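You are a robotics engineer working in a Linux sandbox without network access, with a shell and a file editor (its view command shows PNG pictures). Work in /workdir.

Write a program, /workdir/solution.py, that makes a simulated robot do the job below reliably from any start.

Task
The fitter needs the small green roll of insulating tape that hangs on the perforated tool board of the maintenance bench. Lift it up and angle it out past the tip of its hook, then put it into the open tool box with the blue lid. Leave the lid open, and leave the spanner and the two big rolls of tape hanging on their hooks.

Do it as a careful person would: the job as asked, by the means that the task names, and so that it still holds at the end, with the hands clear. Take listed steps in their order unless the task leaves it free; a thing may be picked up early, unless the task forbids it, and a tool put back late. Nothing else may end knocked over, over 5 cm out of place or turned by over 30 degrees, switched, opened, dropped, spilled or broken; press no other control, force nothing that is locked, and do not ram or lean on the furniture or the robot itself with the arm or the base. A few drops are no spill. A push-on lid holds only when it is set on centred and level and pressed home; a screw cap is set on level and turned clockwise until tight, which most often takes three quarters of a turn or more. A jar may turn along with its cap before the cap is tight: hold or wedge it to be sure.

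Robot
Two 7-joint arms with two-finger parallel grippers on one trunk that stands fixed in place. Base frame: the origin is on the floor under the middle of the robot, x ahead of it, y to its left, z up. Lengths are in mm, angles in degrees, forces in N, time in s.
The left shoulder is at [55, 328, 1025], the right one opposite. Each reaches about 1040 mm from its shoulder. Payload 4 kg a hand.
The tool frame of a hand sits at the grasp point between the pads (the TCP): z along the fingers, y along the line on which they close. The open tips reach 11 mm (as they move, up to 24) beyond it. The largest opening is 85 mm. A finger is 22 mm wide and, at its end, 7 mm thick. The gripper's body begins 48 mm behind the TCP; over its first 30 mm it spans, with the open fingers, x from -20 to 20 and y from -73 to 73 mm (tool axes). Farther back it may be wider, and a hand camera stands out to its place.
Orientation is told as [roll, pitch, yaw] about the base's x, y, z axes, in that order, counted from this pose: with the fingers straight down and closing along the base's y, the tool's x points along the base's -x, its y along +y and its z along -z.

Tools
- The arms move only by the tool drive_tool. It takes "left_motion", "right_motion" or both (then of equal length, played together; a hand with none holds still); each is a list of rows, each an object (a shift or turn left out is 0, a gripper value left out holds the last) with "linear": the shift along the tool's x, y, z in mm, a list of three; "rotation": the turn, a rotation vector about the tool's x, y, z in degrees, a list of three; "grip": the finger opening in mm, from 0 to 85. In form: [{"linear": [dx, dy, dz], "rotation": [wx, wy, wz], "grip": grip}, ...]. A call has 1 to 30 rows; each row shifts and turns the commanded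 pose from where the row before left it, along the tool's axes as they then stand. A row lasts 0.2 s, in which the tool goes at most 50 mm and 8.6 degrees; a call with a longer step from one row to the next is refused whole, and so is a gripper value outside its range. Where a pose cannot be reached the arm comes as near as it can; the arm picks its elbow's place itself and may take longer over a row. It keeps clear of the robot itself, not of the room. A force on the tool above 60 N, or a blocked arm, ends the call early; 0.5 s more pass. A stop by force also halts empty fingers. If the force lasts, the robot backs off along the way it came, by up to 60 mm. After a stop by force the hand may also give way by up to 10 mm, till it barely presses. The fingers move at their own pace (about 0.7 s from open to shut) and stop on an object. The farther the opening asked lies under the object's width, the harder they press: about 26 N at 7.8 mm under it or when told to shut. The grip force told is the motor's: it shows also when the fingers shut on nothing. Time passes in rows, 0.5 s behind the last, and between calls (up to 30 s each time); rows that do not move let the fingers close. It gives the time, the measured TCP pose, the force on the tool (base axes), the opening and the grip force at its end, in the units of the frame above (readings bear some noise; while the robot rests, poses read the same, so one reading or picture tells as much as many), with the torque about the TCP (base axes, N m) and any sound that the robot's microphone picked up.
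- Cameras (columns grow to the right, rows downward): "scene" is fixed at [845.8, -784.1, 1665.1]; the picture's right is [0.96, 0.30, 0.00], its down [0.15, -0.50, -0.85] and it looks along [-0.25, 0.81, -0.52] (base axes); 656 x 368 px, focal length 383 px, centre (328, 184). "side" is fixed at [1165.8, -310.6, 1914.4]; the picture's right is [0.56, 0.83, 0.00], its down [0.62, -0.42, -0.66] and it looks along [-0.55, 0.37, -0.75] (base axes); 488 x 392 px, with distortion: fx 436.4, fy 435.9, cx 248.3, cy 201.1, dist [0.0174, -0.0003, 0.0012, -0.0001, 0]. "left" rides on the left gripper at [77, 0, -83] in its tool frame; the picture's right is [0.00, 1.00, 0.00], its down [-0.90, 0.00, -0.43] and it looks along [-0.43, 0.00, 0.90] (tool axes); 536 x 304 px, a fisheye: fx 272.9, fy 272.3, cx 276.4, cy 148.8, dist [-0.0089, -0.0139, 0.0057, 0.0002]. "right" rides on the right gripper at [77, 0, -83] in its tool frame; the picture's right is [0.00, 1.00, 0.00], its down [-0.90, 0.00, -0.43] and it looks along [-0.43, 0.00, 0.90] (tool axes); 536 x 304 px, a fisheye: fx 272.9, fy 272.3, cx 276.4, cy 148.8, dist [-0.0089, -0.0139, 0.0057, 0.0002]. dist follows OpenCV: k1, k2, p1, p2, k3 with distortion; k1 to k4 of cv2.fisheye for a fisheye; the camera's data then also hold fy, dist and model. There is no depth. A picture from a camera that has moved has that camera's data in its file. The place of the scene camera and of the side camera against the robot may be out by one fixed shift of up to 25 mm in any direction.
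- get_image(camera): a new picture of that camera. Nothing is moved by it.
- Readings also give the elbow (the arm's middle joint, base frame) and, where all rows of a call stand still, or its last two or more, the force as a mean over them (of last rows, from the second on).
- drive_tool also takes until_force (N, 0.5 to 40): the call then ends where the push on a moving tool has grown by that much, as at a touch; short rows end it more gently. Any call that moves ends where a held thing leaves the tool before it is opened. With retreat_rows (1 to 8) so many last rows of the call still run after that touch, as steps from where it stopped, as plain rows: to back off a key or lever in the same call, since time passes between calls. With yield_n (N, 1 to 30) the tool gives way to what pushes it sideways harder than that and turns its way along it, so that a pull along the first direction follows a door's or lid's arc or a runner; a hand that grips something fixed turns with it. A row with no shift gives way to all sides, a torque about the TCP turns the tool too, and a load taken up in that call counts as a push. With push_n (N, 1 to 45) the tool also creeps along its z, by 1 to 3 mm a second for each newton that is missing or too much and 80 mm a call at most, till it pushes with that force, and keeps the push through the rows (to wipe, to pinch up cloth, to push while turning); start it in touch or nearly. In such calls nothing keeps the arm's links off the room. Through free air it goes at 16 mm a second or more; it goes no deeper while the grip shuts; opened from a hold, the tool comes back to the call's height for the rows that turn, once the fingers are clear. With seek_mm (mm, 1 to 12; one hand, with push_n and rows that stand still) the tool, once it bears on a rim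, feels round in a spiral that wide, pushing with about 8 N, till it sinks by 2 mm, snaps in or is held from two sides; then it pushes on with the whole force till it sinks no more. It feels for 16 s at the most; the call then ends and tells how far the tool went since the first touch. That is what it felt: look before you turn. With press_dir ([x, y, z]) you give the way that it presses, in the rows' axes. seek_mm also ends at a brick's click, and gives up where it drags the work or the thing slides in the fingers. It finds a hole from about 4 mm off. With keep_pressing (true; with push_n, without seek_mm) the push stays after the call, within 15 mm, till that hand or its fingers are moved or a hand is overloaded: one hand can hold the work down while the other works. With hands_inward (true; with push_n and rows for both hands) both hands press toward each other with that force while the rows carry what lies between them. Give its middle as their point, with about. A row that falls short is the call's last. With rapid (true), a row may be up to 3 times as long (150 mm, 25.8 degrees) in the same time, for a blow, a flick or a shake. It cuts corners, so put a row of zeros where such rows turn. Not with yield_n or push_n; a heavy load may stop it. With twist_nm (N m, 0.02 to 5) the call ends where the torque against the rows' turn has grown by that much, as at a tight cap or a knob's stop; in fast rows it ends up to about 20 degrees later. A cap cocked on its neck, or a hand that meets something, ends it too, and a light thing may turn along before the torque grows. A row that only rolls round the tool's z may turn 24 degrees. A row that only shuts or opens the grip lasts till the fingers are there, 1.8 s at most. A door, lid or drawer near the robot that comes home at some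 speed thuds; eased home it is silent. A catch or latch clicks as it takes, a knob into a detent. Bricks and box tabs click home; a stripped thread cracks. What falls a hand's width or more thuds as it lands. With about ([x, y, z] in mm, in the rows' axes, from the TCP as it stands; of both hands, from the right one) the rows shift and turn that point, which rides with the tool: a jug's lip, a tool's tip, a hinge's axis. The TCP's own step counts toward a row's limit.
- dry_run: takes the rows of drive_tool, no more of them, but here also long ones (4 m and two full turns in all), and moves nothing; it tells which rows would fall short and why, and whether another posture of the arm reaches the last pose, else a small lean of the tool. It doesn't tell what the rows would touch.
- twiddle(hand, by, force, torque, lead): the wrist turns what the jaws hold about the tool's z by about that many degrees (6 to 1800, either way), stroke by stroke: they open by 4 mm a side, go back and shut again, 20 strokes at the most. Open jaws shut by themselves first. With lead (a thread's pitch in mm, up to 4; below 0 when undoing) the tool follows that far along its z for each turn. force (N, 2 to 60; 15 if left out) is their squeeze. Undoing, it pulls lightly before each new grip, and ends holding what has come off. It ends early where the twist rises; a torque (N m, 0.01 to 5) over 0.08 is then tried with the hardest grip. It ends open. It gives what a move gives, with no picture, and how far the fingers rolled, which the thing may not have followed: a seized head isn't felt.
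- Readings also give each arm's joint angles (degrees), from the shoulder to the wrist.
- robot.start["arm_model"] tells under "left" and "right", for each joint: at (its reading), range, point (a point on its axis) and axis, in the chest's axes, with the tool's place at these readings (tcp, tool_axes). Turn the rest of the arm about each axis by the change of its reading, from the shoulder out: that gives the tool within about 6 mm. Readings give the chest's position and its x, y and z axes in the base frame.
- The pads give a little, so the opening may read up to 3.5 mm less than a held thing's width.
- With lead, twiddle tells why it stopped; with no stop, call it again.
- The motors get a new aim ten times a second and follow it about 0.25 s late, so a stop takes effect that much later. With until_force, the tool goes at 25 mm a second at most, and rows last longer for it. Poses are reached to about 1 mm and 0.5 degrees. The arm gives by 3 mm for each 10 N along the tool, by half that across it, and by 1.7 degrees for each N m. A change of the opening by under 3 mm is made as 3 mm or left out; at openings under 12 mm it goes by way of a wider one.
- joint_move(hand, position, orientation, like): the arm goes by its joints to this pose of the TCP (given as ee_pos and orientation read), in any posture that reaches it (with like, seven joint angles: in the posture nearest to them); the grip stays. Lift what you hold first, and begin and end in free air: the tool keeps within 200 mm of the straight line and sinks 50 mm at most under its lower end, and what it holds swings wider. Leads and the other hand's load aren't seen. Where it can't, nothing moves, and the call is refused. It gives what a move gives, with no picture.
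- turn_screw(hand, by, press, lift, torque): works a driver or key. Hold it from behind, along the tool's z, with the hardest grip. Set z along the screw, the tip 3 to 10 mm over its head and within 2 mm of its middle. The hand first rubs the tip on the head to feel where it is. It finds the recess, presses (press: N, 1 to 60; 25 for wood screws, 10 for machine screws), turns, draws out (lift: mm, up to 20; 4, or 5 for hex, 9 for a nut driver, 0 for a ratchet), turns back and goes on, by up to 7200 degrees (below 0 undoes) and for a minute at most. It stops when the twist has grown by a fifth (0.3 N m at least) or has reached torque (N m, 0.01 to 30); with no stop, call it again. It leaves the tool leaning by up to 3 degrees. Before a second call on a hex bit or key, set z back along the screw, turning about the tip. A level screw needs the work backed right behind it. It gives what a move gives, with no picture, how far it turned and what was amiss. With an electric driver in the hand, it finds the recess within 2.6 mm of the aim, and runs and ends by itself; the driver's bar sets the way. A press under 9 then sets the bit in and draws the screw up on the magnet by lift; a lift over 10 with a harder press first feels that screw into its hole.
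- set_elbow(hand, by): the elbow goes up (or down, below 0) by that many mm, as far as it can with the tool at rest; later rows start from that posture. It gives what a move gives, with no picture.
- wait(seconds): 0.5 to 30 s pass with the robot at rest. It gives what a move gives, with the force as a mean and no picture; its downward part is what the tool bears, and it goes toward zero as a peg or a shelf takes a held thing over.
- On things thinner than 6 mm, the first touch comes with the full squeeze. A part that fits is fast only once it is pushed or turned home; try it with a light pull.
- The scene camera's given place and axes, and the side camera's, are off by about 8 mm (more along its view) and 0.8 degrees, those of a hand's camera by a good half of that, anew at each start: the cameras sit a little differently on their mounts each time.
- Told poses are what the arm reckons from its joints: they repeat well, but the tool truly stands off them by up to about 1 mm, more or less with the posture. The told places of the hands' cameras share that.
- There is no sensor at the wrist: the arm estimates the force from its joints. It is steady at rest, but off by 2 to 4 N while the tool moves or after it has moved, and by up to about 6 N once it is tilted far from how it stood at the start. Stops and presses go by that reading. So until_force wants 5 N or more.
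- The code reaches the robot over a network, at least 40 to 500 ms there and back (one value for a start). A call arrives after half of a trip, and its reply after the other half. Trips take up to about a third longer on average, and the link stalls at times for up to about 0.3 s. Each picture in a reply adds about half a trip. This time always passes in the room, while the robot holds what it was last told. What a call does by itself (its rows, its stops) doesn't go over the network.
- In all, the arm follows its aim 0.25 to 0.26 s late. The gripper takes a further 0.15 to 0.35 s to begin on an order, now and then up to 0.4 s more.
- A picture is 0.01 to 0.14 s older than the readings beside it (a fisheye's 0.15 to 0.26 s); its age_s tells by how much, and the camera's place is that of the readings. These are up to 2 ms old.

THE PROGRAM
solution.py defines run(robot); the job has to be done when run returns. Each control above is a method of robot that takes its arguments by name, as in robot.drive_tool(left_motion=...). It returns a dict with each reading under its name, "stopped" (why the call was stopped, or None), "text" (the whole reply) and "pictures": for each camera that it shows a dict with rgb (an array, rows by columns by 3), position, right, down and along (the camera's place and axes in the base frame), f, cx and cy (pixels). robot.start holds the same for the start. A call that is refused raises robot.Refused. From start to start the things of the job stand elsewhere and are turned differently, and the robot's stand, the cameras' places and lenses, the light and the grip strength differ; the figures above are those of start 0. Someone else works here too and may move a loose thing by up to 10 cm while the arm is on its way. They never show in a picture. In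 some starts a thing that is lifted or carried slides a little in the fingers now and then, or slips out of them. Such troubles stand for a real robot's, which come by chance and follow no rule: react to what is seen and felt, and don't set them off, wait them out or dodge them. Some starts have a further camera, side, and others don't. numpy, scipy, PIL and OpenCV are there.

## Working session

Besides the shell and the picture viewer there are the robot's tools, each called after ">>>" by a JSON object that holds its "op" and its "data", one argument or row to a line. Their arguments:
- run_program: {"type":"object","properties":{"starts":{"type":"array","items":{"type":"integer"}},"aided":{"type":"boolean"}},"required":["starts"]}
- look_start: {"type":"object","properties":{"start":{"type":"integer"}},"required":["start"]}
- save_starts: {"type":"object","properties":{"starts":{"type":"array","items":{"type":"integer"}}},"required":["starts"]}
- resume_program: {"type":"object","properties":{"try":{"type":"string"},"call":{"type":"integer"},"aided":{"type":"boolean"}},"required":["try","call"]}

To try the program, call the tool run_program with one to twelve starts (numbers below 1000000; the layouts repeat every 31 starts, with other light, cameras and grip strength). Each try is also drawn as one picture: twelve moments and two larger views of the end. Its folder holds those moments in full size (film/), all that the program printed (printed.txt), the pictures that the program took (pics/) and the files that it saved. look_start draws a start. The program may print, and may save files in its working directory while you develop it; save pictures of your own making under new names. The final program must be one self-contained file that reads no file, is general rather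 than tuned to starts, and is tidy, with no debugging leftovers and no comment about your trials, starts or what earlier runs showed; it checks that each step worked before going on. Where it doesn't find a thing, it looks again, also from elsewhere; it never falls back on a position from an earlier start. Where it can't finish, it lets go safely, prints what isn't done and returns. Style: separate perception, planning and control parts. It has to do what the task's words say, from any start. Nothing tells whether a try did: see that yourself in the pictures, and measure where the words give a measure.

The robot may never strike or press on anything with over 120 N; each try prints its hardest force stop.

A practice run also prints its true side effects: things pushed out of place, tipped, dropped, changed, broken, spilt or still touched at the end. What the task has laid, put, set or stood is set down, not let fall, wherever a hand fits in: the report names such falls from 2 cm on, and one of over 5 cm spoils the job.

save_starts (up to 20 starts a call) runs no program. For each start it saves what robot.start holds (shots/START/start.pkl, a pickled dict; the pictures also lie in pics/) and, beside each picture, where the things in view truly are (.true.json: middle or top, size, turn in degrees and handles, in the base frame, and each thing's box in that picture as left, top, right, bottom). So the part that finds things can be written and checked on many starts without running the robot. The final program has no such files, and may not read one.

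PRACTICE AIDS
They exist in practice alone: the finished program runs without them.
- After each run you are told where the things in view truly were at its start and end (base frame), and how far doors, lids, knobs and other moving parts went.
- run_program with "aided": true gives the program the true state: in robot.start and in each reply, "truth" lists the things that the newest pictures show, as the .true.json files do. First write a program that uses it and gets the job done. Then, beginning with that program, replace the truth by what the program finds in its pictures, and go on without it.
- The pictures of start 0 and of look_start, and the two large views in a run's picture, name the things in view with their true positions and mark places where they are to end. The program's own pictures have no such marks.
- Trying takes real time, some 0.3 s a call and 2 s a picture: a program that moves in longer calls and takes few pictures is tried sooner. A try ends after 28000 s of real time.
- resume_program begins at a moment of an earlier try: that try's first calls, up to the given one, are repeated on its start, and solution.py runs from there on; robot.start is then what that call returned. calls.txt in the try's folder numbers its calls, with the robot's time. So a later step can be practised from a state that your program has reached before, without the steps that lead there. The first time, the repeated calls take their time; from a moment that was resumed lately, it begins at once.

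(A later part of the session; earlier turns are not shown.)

View /workdir/runs/005_start27/film.png

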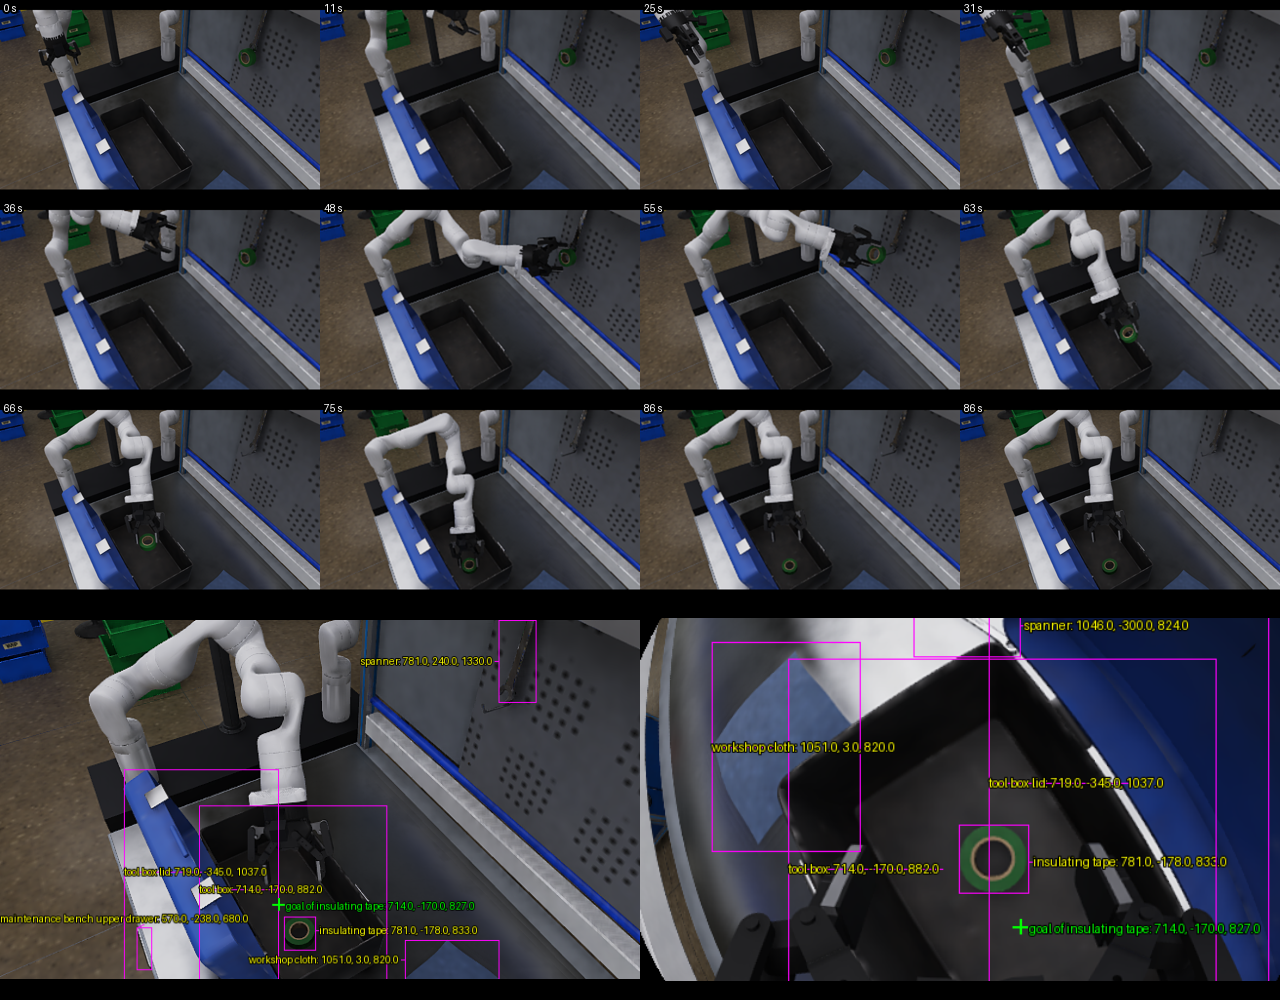

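>>> {"op": "run_program", "data": {
  "starts": [0,1,2,3,4,5],
  "aided": true
}}

```text
start 0: the program ran to its end; ended at 67 s after 55 calls; force stops 0; side effects: none; picture: runs/006_start0/film.png
truly, at the start (base frame, mm): insulating tape middle [932.0, 270.0, 1220.0], turned 170.0 degrees; tool box middle [587.0, -128.0, 881.0], turned -80.0 degrees
truly, at the end (base frame, mm): insulating tape middle [932.0, 270.0, 1220.0], turned 170.0 degrees; tool box middle [587.0, -128.0, 881.0], turned -80.0 degrees; spanner middle [931.0, 290.0, 1330.0], turned -104.0 degrees; tool box lid middle [759.0, -99.0, 1037.0], turned to 105.0 degrees (shut 0.0, open 105.0); sealed sensor carton middle [700.0, 205.0, 1615.0], turned 1.0 degrees; sealed drive belt carton middle [1040.0, 205.0, 1615.0], turned 0.0 degrees
truly, parts that move: tool box lid turns from 0 (shut) to 105 (open) degrees: 105 at the start, 105 to 105 on the way, 105 at the end
Setback: the roll is out of reach.
Setback: the roll is out of reach.
Setback: the roll is out of reach.
Setback: the roll is out of reach.
Setback: the roll is out of reach.
Setback: the roll is out of reach.
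Setback: the roll is out of reach.
Setback: the roll is out of reach.
Not done: the roll is not in the tool box (too many setbacks).

start 1: the program ran to its end; ended at 253 s after 168 calls; force stops 0; side effects: none; picture: runs/006_start1/film.png
truly, at the start (base frame, mm): insulating tape middle [832.0, 270.0, 1220.0], turned 170.0 degrees; tool box middle [592.0, -233.0, 881.0], turned -178.0 degrees; tool box lid middle [600.0, -407.0, 1037.0], turned to 105.0 degrees (shut 0.0, open 105.0); spanner middle [831.0, 290.0, 1330.0], turned -104.0 degrees
truly, at the end (base frame, mm): insulating tape middle [657.0, -240.0, 833.0], turned 157.0 degrees; tool box middle [592.0, -233.0, 882.0], turned -178.0 degrees; tool box lid middle [600.0, -407.0, 1037.0], turned to 105.0 degrees (shut 0.0, open 105.0); maintenance bench upper drawer middle [620.0, -188.0, 680.0], slid to 0.0 (shut 0.0, open 416.0); sealed sensor carton middle [600.0, 205.0, 1615.0], turned 1.0 degrees
truly, parts that move: tool box lid turns from 0 (shut) to 105 (open) degrees: 105 at the start, 105 to 105 on the way, 105 at the end; maintenance bench upper drawer slides from 0 (shut) to 416 (open) mm: 0 at the start, 0 to 0 on the way, 0 at the end; maintenance bench second drawer slides from 0 (shut) to 416 (open) mm: -0 at the start, -0 to -0 on the way, -0 at the end; maintenance bench third drawer slides from 0 (shut) to 416 (open) mm: 0 at the start, 0 to 0 on the way, 0 at the end
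Setback: the roll has slipped out of the fingers.
Setback: the roll has slipped out of the fingers.
Setback: no clear path for the left arm.
Setback: the roll has slipped out of the fingers.
Setback: the roll has slipped out of the fingers.
Done: the roll lies in the tool box.

start 2: the program ran to its end; ended at 84 s after 46 calls; force stops 0; side effects: none; picture: runs/006_start2/film.png
truly, at the start (base frame, mm): insulating tape middle [782.0, 220.0, 1220.0], turned 170.0 degrees; tool box middle [699.0, -204.0, 881.0], turned -57.0 degrees; spanner middle [781.0, 240.0, 1330.0], turned -104.0 degrees
truly, at the end (base frame, mm): insulating tape middle [699.0, -164.0, 833.0], turned 76.0 degrees; tool box middle [699.0, -204.0, 882.0], turned -57.0 degrees; tool box lid middle [845.0, -108.0, 1037.0], turned to 105.0 degrees (shut 0.0, open 105.0); maintenance bench upper drawer middle [570.0, -238.0, 680.0], slid to 0.0 (shut 0.0, open 416.0); workshop cloth middle [1051.0, 3.0, 820.0], its own corners [[975.0, -119.0, 821.0], [1168.0, -77.0, 821.0], [1126.0, 118.0, 821.0], [933.0, 76.0, 821.0]], 100% lying open; spanner middle [781.0, 240.0, 1330.0], turned -104.0 degrees
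truly, parts that move: tool box lid turns from 0 (shut) to 105 (open) degrees: 105 at the start, 105 to 105 on the way, 105 at the end; maintenance bench upper drawer slides from 0 (shut) to 416 (open) mm: 0 at the start, 0 to 0 on the way, 0 at the end; maintenance bench second drawer slides from 0 (shut) to 416 (open) mm: -0 at the start, -0 to -0 on the way, -0 at the end
Done: the roll lies in the tool box.

start 3: the program ran to its end; ended at 97 s after 42 calls; force stops 0; side effects: none; picture: runs/006_start3/film.png
truly, at the start (base frame, mm): insulating tape middle [832.0, 320.0, 1220.0], turned 170.0 degrees; tool box middle [633.0, -164.0, 881.0], turned 118.0 degrees; tool box lid middle [479.0, -247.0, 1037.0], turned to 105.0 degrees (shut 0.0, open 105.0); spanner middle [831.0, 340.0, 1330.0], turned -104.0 degrees
truly, at the end (base frame, mm): insulating tape middle [658.0, -191.0, 833.0], turned 12.0 degrees; tool box middle [633.0, -164.0, 882.0], turned 118.0 degrees; tool box lid middle [479.0, -247.0, 1037.0], turned to 105.0 degrees (shut 0.0, open 105.0); maintenance bench upper drawer middle [620.0, -138.0, 680.0], slid to 0.0 (shut 0.0, open 416.0)
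truly, parts that move: tool box lid turns from 0 (shut) to 105 (open) degrees: 105 at the start, 105 to 105 on the way, 105 at the end; maintenance bench upper drawer slides from 0 (shut) to 416 (open) mm: 0 at the start, 0 to 0 on the way, 0 at the end; maintenance bench second drawer slides from 0 (shut) to 416 (open) mm: -0 at the start, -0 to -0 on the way, -0 at the end
Done: the roll lies in the tool box.

start 4: the program ran to its end; ended at 277 s after 176 calls; force stops 0; side effects: none; picture: runs/006_start4/film.png
truly, at the start (base frame, mm): insulating tape middle [832.0, 320.0, 1220.0], turned 170.0 degrees; tool box middle [725.0, -26.0, 881.0], turned 65.0 degrees; tool box lid middle [567.0, 49.0, 1037.0], turned to 105.0 degrees (shut 0.0, open 105.0); spanner middle [831.0, 340.0, 1330.0], turned -104.0 degrees
truly, at the end (base frame, mm): insulating tape middle [730.0, -26.0, 833.0], turned -66.0 degrees; tool box middle [725.0, -26.0, 882.0], turned 65.0 degrees; tool box lid middle [567.0, 49.0, 1037.0], turned to 105.0 degrees (shut 0.0, open 105.0); maintenance bench upper drawer middle [620.0, -138.0, 680.0], slid to 0.0 (shut 0.0, open 416.0); spanner middle [1076.0, -200.0, 824.0], turned 15.0 degrees
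truly, parts that move: tool box lid turns from 0 (shut) to 105 (open) degrees: 105 at the start, 105 to 105 on the way, 105 at the end; maintenance bench upper drawer slides from 0 (shut) to 416 (open) mm: 0 at the start, 0 to 0 on the way, 0 at the end; maintenance bench second drawer slides from 0 (shut) to 416 (open) mm: -0 at the start, -0 to -0 on the way, -0 at the end
Setback: the roll was not found.
Setback: the left arm did not get where it should: None.
Setback: the roll has slipped out of the fingers.
Setback: joint_move was refused: it found no way there; nothing moved.
Setback: joint_move was refused: it found no way there; nothing moved.
Setback: joint_move was refused: it found no way there; nothing moved.
Setback: joint_move was refused: it found no way there; nothing moved.
Done: the roll lies in the tool box.

start 5: the program ran to its end; ended at 94 s after 47 calls; force stops 0; side effects: none; picture: runs/006_start5/film.png
truly, at the start (base frame, mm): insulating tape middle [782.0, 270.0, 1220.0], turned 170.0 degrees; tool box middle [676.0, -158.0, 881.0], turned 115.0 degrees; tool box lid middle [518.0, -232.0, 1037.0], turned to 105.0 degrees (shut 0.0, open 105.0); spanner middle [781.0, 290.0, 1330.0], turned -104.0 degrees
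truly, at the end (base frame, mm): insulating tape middle [679.0, -146.0, 833.0], turned 81.0 degrees; tool box middle [676.0, -158.0, 882.0], turned 115.0 degrees; tool box lid middle [518.0, -232.0, 1037.0], turned to 105.0 degrees (shut 0.0, open 105.0); maintenance bench upper drawer middle [570.0, -188.0, 680.0], slid to 0.0 (shut 0.0, open 416.0)
truly, parts that move: tool box lid turns from 0 (shut) to 105 (open) degrees: 105 at the start, 105 to 105 on the way, 105 at the end; maintenance bench upper drawer slides from 0 (shut) to 416 (open) mm: 0 at the start, 0 to 0 on the way, 0 at the end; maintenance bench second drawer slides from 0 (shut) to 416 (open) mm: -0 at the start, -0 to -0 on the way, -0 at the end
Done: the roll lies in the tool box.
```

```bash
cd /workdir; cat runs/006_start1/full.txt | cut -c1-230
```

```text
survey [ 586.3 -228.9  820. ] -177.0
   6.7 joint r [ 566.   -75.9 1146.1] q [-122.  -32.  -96.   86.  -73.   86.  -68.] F [ 0.4  0.3 -1. ] o 85.1  dq 0.5 gap 66  
   11.6 joint r [ 702.6   61.9 1245.2] q [-133.  -42. -115.   81. -125.   76.    9.] F [-2.3 -1.9 -1.5] o 85.1  dq 1.9 gap 118  
hanging_roll err [ 0.5 -6.7  2.1] yaw -0.5 shifts {'right': array([5. , 4.4, 4.4])}
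   18.4 joint r [ 542.1 -310.9 1279.6] q [-133.  -18.  -95.   62.  -40.   94.  -66.] F [ 2.5  1.6 -0.8] o 85.1  dq 3.2 gap 73  
   19.6 joint r [ 518.9 -362.4 1287.2] q [-134.  -17.  -94.   61.  -34.   95.  -71.] F [ 0.2 -0.4 -2.8] o 85.1  dq 2.7 gap 74  
   20.6 joint r [ 502.2 -392.5 1273.3] q [-136.  -20.  -90.   60.  -32.   98.  -67.] F [ 1.7 -0.3 -0.9] o 85.1  dq 1.8 gap 70  
inspect_box box err [1.2 0.6] 0.9
   26.9 drive l [ 485.   226.3 1129.4] q [  7.  18. -10.  70.   3.  92. 164.] F [0.1 0.4 1.9] o 85.1  gap -16  
begin left gap 38 merit 37 slant 55 z [8.2 5.7 0. ] qend [ 52.  41.  36.  56.  54.  56. -11.]
   29.9 joint l [ 530.9  213.9 1081.9] q [ 21.  23.  -4.  73.  17.  84. 122.] F [ 0.7 -0.4  0.1] o 85.1  dq 1.8 gap 24  
   33.3 joint l [ 599.7  166.1 1069. ] q [41. 30. 10. 74. 33. 74. 72.] F [-0.4  0.9  0.3] o 85.1  dq 0.8 gap 79  
   35.9 joint l [ 660.4  192.7 1105.6] q [51. 35. 24. 76. 47. 67. 36.] F [ 0.5 -0.6  2.4] o 85.1  dq 0.2 gap 72  
   39.8 joint l [ 722.4  157.2 1219.5] q [ 66.  43.  48.  80.  73.  53. -25.] F [ 2.2 -0.6 -1.9] o 85.1  dq 1.2 gap 108  
hanging_roll err [-1.4 -9.   0.4] yaw -0.5 shifts {'right': array([5. , 4.4, 4.4]), 'left': array([-1.9,  1.1,  4.1])}
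   43.2 drive l [ 772.   203.5 1221.8] q [ 58.  45.  48.  77.  75.  46. -25.] F [ 3.  -1.6 -0.2] o 85.1  gap 73  
hanging_roll err [-0.6 -7.9  0.1] yaw -0.5 shifts {'right': array([5. , 4.4, 4.4]), 'left': array([-2. ,  0.9,  3.8])}
   48.4 drive l [ 824.2  251.7 1221.1] q [ 50.  47.  48.  72.  75.  40. -24.] F [ 3.2  0.5 -1.1] o 85.1  gap 27  
   50.2 drive l [ 824.   251.7 1221.1] q [ 50.  47.  48.  73.  76.  40. -25.] F [ 2.4  0.3 -0.6] o 60.3  gap 26  
   55.6 drive l [ 823.3  190.4 1266.1] q [44. 43. 33. 51. 53. 53. -7.] F [ 3.8  0.1 -0.1] o 60.3  gap 62  
   57.3 drive l [ 780.   150.2 1265.4] q [ 51.  41.  34.  56.  55.  57. -11.] F [ 3.4  0.3 -2.1] o 60.3  gap 98  
box_has_moved False
inspect_hold c [-5.6  0.2 14.5] ax [-8.   0.2  5.9] true [-10.2  -0.6  17.1]
begin left gap 22 merit 27 slant 54 z [ 5.2 -1.6 -8.4] qend [ 75.  59.  42.  64. -22.  39.  -8.]
   63.4 joint l [ 718.6  -11.9 1138.7] q [ 61.  45.  39.  52.  23.  58. -10.] F [ 1.6 -1.4 -1.5] o 48.5  dq 41.4 gap 137 stopped (left hand): the held thing left the tool; the commanded pose is now the measured one 
Setback: the roll has slipped out of the fingers.
box_has_moved False
   67.5 joint l [ 693.6  174.3 1016.1] q [39. 45. 29. 55.  9. 74.  2.] F [1.6 1.2 0.1] o 48.5  dq 1.4 gap 52  
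inspect_loose_roll Roll(centre=array([758.6, 262.2, 836.9]), axis=array([-0.,  0., -1.]))
find_loose_roll Roll(centre=array([758.6, 262.2, 836.9]), axis=array([-0.,  0., -1.]))
   73.6 drive l [ 693.6  174.3 1015.7] q [39. 46. 29. 54.  9. 74.  1.] F [1.5 1.3 0. ] o 85.1  gap 52  
begin left gap 2 merit -4 slant 55 z [ 3.1  7.6 -5.7] qend [ 49.  71.  58.  37.   2.  85. -90.]
   75.4 joint l [ 709.6  152.2 1009.9] q [ 42.  51.  34.  49.   8.  76. -17.] F [0.9 0.  0. ] o 85.1  dq 1.4 gap 70  
   77.2 joint l [ 721.5  132.9 1002.3] q [ 45.  56.  39.  44.   7.  77. -36.] F [2.8 0.2 2.2] o 85.1  dq 2.7 gap 86  
   79.0 joint l [727.8 116.1 992.3] q [ 48.  61.  47.  39.   4.  80. -56.] F [ 0.3 -0.1 -1.1] o 85.1  dq 1.5 gap 106  
   81.6 joint l [722.  171.2 963.3] q [ 48.  70.  56.  37.   4.  85. -90.] F [ 1.8 -0.2  0.4] o 85.1  dq 1.5 gap 69  
   85.1 drive l [737.6 218.7 899.2] q [ 47.  73.  55.  46.   3.  74. -92.] F [ 1.2 -1.   0.2] o 85.1  gap 22  
   87.5 drive l [738.1 219.3 900.3] q [ 47.  73.  56.  47.   3.  74. -92.] F [ 1.4  0.1 -0.1] o 85.1  gap 21  
   91.1 drive l [754.4 259.7 843.5] q [ 44.  77.  55.  49.   3.  66. -94.] F [ 2.6 -1.4  0.5] o 85.1  gap -1  
   92.7 drive l [754.  259.4 843.6] q [ 44.  77.  54.  49.   2.  67. -94.] F [1.4 0.1 0.1] o 61.4  gap -0  
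   95.9 drive l [720.9 174.4 963.6] q [ 48.  70.  55.  38.   4.  85. -90.] F [ 1.  -0.5 -0.5] o 61.4  gap 61  
box_has_moved False
inspect_hold c [-3.1  0.3 12.4] ax [-8.1 -0.   5.9] true [-6.8  0.1 14.7]
begin left gap 20 merit 25 slant 54 z [ 5.1 -1.8 -8.4] qend [ 68.  56.  23.  65.   2.  36. -24.]
   102.0 joint l [ 676.5  -38.1 1035.8] q [ 60.  52.  40.  46.   5.  70. -56.] F [ 0.3 -1.6  2.9] o 48.5  dq 7.8 gap 78 stopped (left hand): the held thing left the tool; the commanded pose is now the measured one 
Setback: the roll has slipped out of the fingers.
   105.2 joint l [ 629.9   33.2 1244.8] q [ 75.  57.  57.  52.  47.  80. -74.] F [ 4.3 -0.4 -1.7] o 48.5  dq 0.8 gap 98  
box_has_moved False
   114.4 joint l [ 578.6  -13.9 1006.5] q [ 67.  48.  61.  61. -28.  77.  30.] F [1.  0.4 0.6] o 48.5  dq 4.3 gap 80  
inspect_loose_roll Roll(centre=array([659.7, -21.7, 832.3]), axis=array([ 0.1,  0.1, -1. ]))
find_loose_roll Roll(centre=array([659.7, -21.7, 832.3]), axis=array([ 0.1,  0.1, -1. ]))
   120.0 drive r [ 502.  -392.4 1273.5] q [-136.  -20.  -90.   60.  -32.   98.  -67.] F [ 1.5  0.2 -1.5] o 85.1  gap 78  
begin right gap 33 merit 42 slant 18 z [ 2.9 -1.2 -9.5] qend [-123.  -53. -118.   54.  -35.   78.  -34.]
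Setback: no clear path for the left arm.
   124.7 joint l [ 661.8  118.7 1258.9] q [83. 54. 89. 72. 12. 50. 28.] F [ 3.4 -1.3 -1.5] o 48.5  dq 1.7 gap 64  
box_has_moved False
   130.4 joint l [563.8 -40.7 984.3] q [ 74.  55.  63.  59. -20.  77.  25.] F [1.7 1.4 0.9] o 48.5  dq 1.5 gap 49  
inspect_loose_roll Roll(centre=array([658.7, -23.7, 833.5]), axis=array([ 0.,  0., -1.]))
find_loose_roll Roll(centre=array([658.7, -23.7, 833.5]), axis=array([ 0.,  0., -1.]))
   136.2 drive r [ 502.  -392.3 1273.5] q [-136.  -20.  -90.   60.  -32.   98.  -67.] F [ 0.8 -0.9 -2.5] o 85.1  gap 78  
begin right gap 37 merit 41 slant 18 z [ 2.5 -1.9 -9.5] qend [-125.  -57. -115.   44.  -36.   87.  -51.]
   138.8 joint l [ 624.5 -104.8 1168.2] q [ 62.  32.  42.  59. -20.  56.  30.] F [2.2 0.4 0.4] o 48.5  dq 2.6 gap 68  
   140.2 joint l [ 501.3 -232.5 1281.8] q [ 65.  22.  29.  62. -33.  47.  32.] F [2.2 2.6 1.1] o 48.5  dq 2.2 gap 50  
   142.2 joint l [ 418.  -219.4 1305.3] q [ 74.  17.  34.  62. -30.  57.   9.] F [0.7 0.4 1.3] o 48.5  dq 3.9 gap 48  
   144.7 joint l [ 385.5 -143.  1710.1] q [ 82.  12.  46.  24. -18.  53.   5.] F [ 2.   0.8 -1.4] o 48.5  dq 3.6 gap 45  
   146.7 joint l [ 290.2  -10.2 1851.6] q [ 80.   3.  43.  15. -23.  53.  -1.] F [ 4.3  1.3 -0.7] o 48.5  dq 3.8 gap 69  
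   147.8 joint r [ 536.9 -341.7 1257.7] q [-135.  -25.  -92.   58.  -34.   98.  -64.] F [ 2.5  0.4 -2. ] o 85.1  dq 1.8 gap 70  
   150.0 joint r [631.7  -3.4 991.4] q [-126.  -57. -117.   45.  -34.   86.  -52.] F [ 1.9  1.6 -2.7] o 85.1  dq 1.6 gap 78  
   153.6 drive r [648.   -7.7 913.5] q [-125.  -62. -118.   51.  -38.   77.  -50.] F [-0.1  0.9 -2.9] o 85.1  gap 61  
   155.9 drive r [648.4  -8.5 913.7] q [-126.  -62. -118.   50.  -38.   78.  -50.] F [ 1.8  1.4 -2.1] o 85.1  gap 61  
   159.3 drive r [660.2 -18.1 844.2] q [-126.  -66. -120.   55.  -40.   69.  -49.] F [ 2.3 -0.3 -2.8] o 85.1  gap 6  
   161.2 drive r [660.2 -17.9 844.7] q [-127.  -66. -120.   55.  -40.   70.  -48.] F [ 1.   0.5 -3. ] o 60.7  gap 7  
   162.6 drive r [651.6 -11.  894.6] q [-125.  -63. -118.   53.  -38.   74.  -49.] F [ 3.3  1.4 -2.1] o 48.5  gap 27 stopped in row 5 (right hand): the held thing left the tool; the commanded pose is now the measured one 
Setback: the roll has slipped out of the fingers.
   165.5 joint r [ 675.2   63.4 1342.9] q [-132.  -32. -118.   48.  -71.   68.  -86.] F [-1.2  0.   0.3] o 48.5  dq 2.6 gap 66  
box_has_moved False
   170.7 joint r [ 628.5  -46.7 1000.7] q [-130.  -51. -113.   59.  -52.   84.  -67.] F [ 2.4  0.4 -0.7] o 48.5  dq 2.4 gap 61  
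inspect_loose_roll Roll(centre=array([657.8, -26.3, 832.9]), axis=array([ 0. ,  0.1, -1. ]))
find_loose_roll Roll(centre=array([657.8, -26.3, 832.9]), axis=array([ 0. ,  0.1, -1. ]))
   177.5 drive r [ 628.8  -46.3 1001.3] q [-130.  -51. -113.   59.  -52.   84.  -67.] F [ 2.4  0.5 -0.6] o 85.1  gap 61  
begin right gap 35 merit 43 slant 18 z [ 2.5 -1.9 -9.5] qend [-125.  -58. -112.   45.  -38.   87.  -50.]
   178.6 joint r [621.9 -22.3 988. ] q [-126.  -54. -110.   55.  -49.   86.  -62.] F [ 1.3  0.8 -2.5] o 85.1  dq 1.8 gap 70  
   180.1 joint r [631.2  -6.3 992.5] q [-124.  -59. -109.   45.  -41.   88.  -49.] F [ 2.5 -0.5 -2.4] o 85.1  dq 3.2 gap 76  
   183.6 drive r [643.6 -13.5 913.8] q [-124.  -63. -112.   53.  -43.   78.  -47.] F [ 2.2  0.6 -3.2] o 85.1  gap 55  
   186.0 drive r [646.  -14.7 913.7] q [-124.  -63. -112.   52.  -43.   78.  -47.] F [ 0.4  1.1 -3.1] o 85.1  gap 54  
   189.4 drive r [656.2 -24.8 846.1] q [-124.  -68. -113.   58.  -46.   70.  -44.] F [ 0.3  1.5 -1.3] o 85.1  gap 8  
   191.3 drive r [656.1 -24.7 846.6] q [-124.  -68. -113.   58.  -46.   70.  -44.] F [ 0.3  1.5 -0.8] o 59.9  gap 9  
   192.8 drive r [647.3 -15.8 903.2] q [-124.  -64. -111.   54.  -44.   77.  -46.] F [ 3.  -0.4 -2.2] o 48.5  gap 36 stopped in row 6 (right hand): the held thing left the tool; the commanded pose is now the measured one 
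Setback: the roll has slipped out of the fingers.
   194.2 joint r [640.8  -2.6 907.4] q [-123.  -62. -111.   56.  -48.   77.  -43.] F [ 0.7  0.8 -1.7] o 48.5  dq 0.2 gap 61  
   196.4 joint r [622.5  83.  963.9] q [-126.  -53. -116.   70.  -76.   74.  -16.] F [ 2.   0.5 -0.4] o 48.1  dq 1.3 gap 104  
box_has_moved False
   200.8 joint r [ 581.3  -22.1 1030.1] q [-109.  -50.  -99.   72.  -48.   74.   -5.] F [ 1.8 -0.9 -2.9] o 48.1  dq 0.7 gap 86  
inspect_loose_roll Roll(centre=array([646.9, -13.8, 834.5]), axis=array([-0. ,  0.1, -1. ]))
find_loose_roll Roll(centre=array([646.9, -13.8, 834.5]), axis=array([-0. ,  0.1, -1. ]))
   207.1 drive r [ 581.2  -21.9 1030. ] q [-109.  -50.  -98.   72.  -48.   74.   -5.] F [ 1.2 -0.7 -2.4] o 85.1  gap 86  
begin right gap 42 merit 45 slant 18 z [ 2.9 -1.2 -9.5] qend [-118.  -59. -100.   56.  -50.   84.  -28.]
   209.1 joint r [616.4  -1.4 991.7] q [-118.  -59. -100.   56.  -50.   84.  -28.] F [ 2.5  0.4 -2. ] o 85.1  dq 0.2 gap 75  
   212.6 drive r [631.5  -8.8 913.3] q [-118.  -64. -102.   62.  -54.   76.  -25.] F [ 1.4 -0.7 -3. ] o 85.1  gap 51  
   215.1 drive r [633.5  -9.4 914. ] q [-118.  -64. -102.   62.  -54.   76.  -25.] F [ 2.1  0.1 -1.9] o 85.1  gap 51  
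   218.7 drive r [646.3 -15.1 845.7] q [-120.  -70. -105.   64.  -58.   70.  -23.] F [ 0.9  2.5 -3.4] o 85.1  gap 8  
   220.5 drive r [646.2 -15.1 845.8] q [-120.  -70. -105.   64.  -58.   70.  -23.] F [ 0.8  2.4 -2.9] o 62.2  gap 8  
   223.8 drive r [618.3  -4.7 992.8] q [-118.  -59.  -99.   56.  -51.   85.  -27.] F [-0.1  1.  -1.6] o 62.2  gap 73  
box_has_moved False
inspect_hold c [-0.9 -0.2 14.8] ax [-3.2 -0.1  9.5] true [-3.9  0.4 15.5]
begin right gap 19 merit 32 slant 19 z [ 2.8 -1.7 -9.5] qend [-132.  -63. -105.   84.  -61.   60.   -1.]
   228.5 joint r [ 655.2  -57.9 1047.4] q [-122.  -56.  -93.   58.  -56.   83.  -20.] F [ 1.7 -0.7 -1.8] o 62.2  dq 0.4 gap 77  
   229.6 joint r [ 670.9 -109.6 1063.1] q [-125.  -54.  -92.   60.  -56.   82.  -16.] F [-0.4  1.2 -2.2] o 62.2  dq 0.6 gap 75  
   230.6 joint r [ 673.9 -161.9 1054.8] q [-128.  -54.  -92.   63.  -55.   81.  -12.] F [ 1.2  0.6 -2.4] o 62.2  dq 0.6 gap 69  
   231.7 joint r [ 658.  -240.8 1019.3] q [-133.  -53.  -96.   69.  -50.   79.   -7.] F [ 1.8 -0.5 -2.2] o 61.4  dq 0.7 gap 54  
box_has_moved False
lay right gap 19 merit 32 slant 19 z [ 2.8 -1.7 -9.5] qend [-132.  -63. -105.   84.  -61.   60.   -1.]
inspect_hold c [-1.4 -0.3 14.4] ax [-3.2 -0.1  9.5] true [-5.2  0.5 15.6]
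   241.1 drive r [ 655.7 -240.3  858.3] q [-131.  -63. -104.   84.  -61.   62.   -0.] F [ 2.1  0.  -1.4] o 61.4  gap -7  
   243.8 drive r [ 657.6 -240.5  850.3] q [-132.  -64. -104.   84.  -61.   61.   -0.] F [ 0.3 -0.1 -1. ] o 61.4  gap -14 stopped in row 10 (right hand): the force on the tool changed by as much as was asked; the commanded pose now
   245.4 drive r [ 657.1 -239.7  850.7] q [-132.  -64. -104.   84.  -61.   61.   -0.] F [ 0.  -0.9 -2.9] o 76.2  gap -14  
   247.0 drive r [ 656.4 -240.5  875.5] q [-131.  -62. -103.   83.  -59.   64.   -1.] F [ 2.2 -1.5 -3.8] o 76.2  gap 19  
   249.7 drive r [ 657.1 -240.1 1018.2] q [-133.  -53.  -96.   69.  -50.   80.   -8.] F [ 1.8  1.1 -3.9] o 76.2  gap 55  
   251.3 drive r [ 657.1 -240.  1018. ] q [-132.  -53.  -96.   69.  -50.   79.   -8.] F [ 2.5 -0.5 -3.2] o 85.1  gap 54  
lay true [657.0, -240.0, 833.0] tilt 180
Done: the roll lies in the tool box.
```

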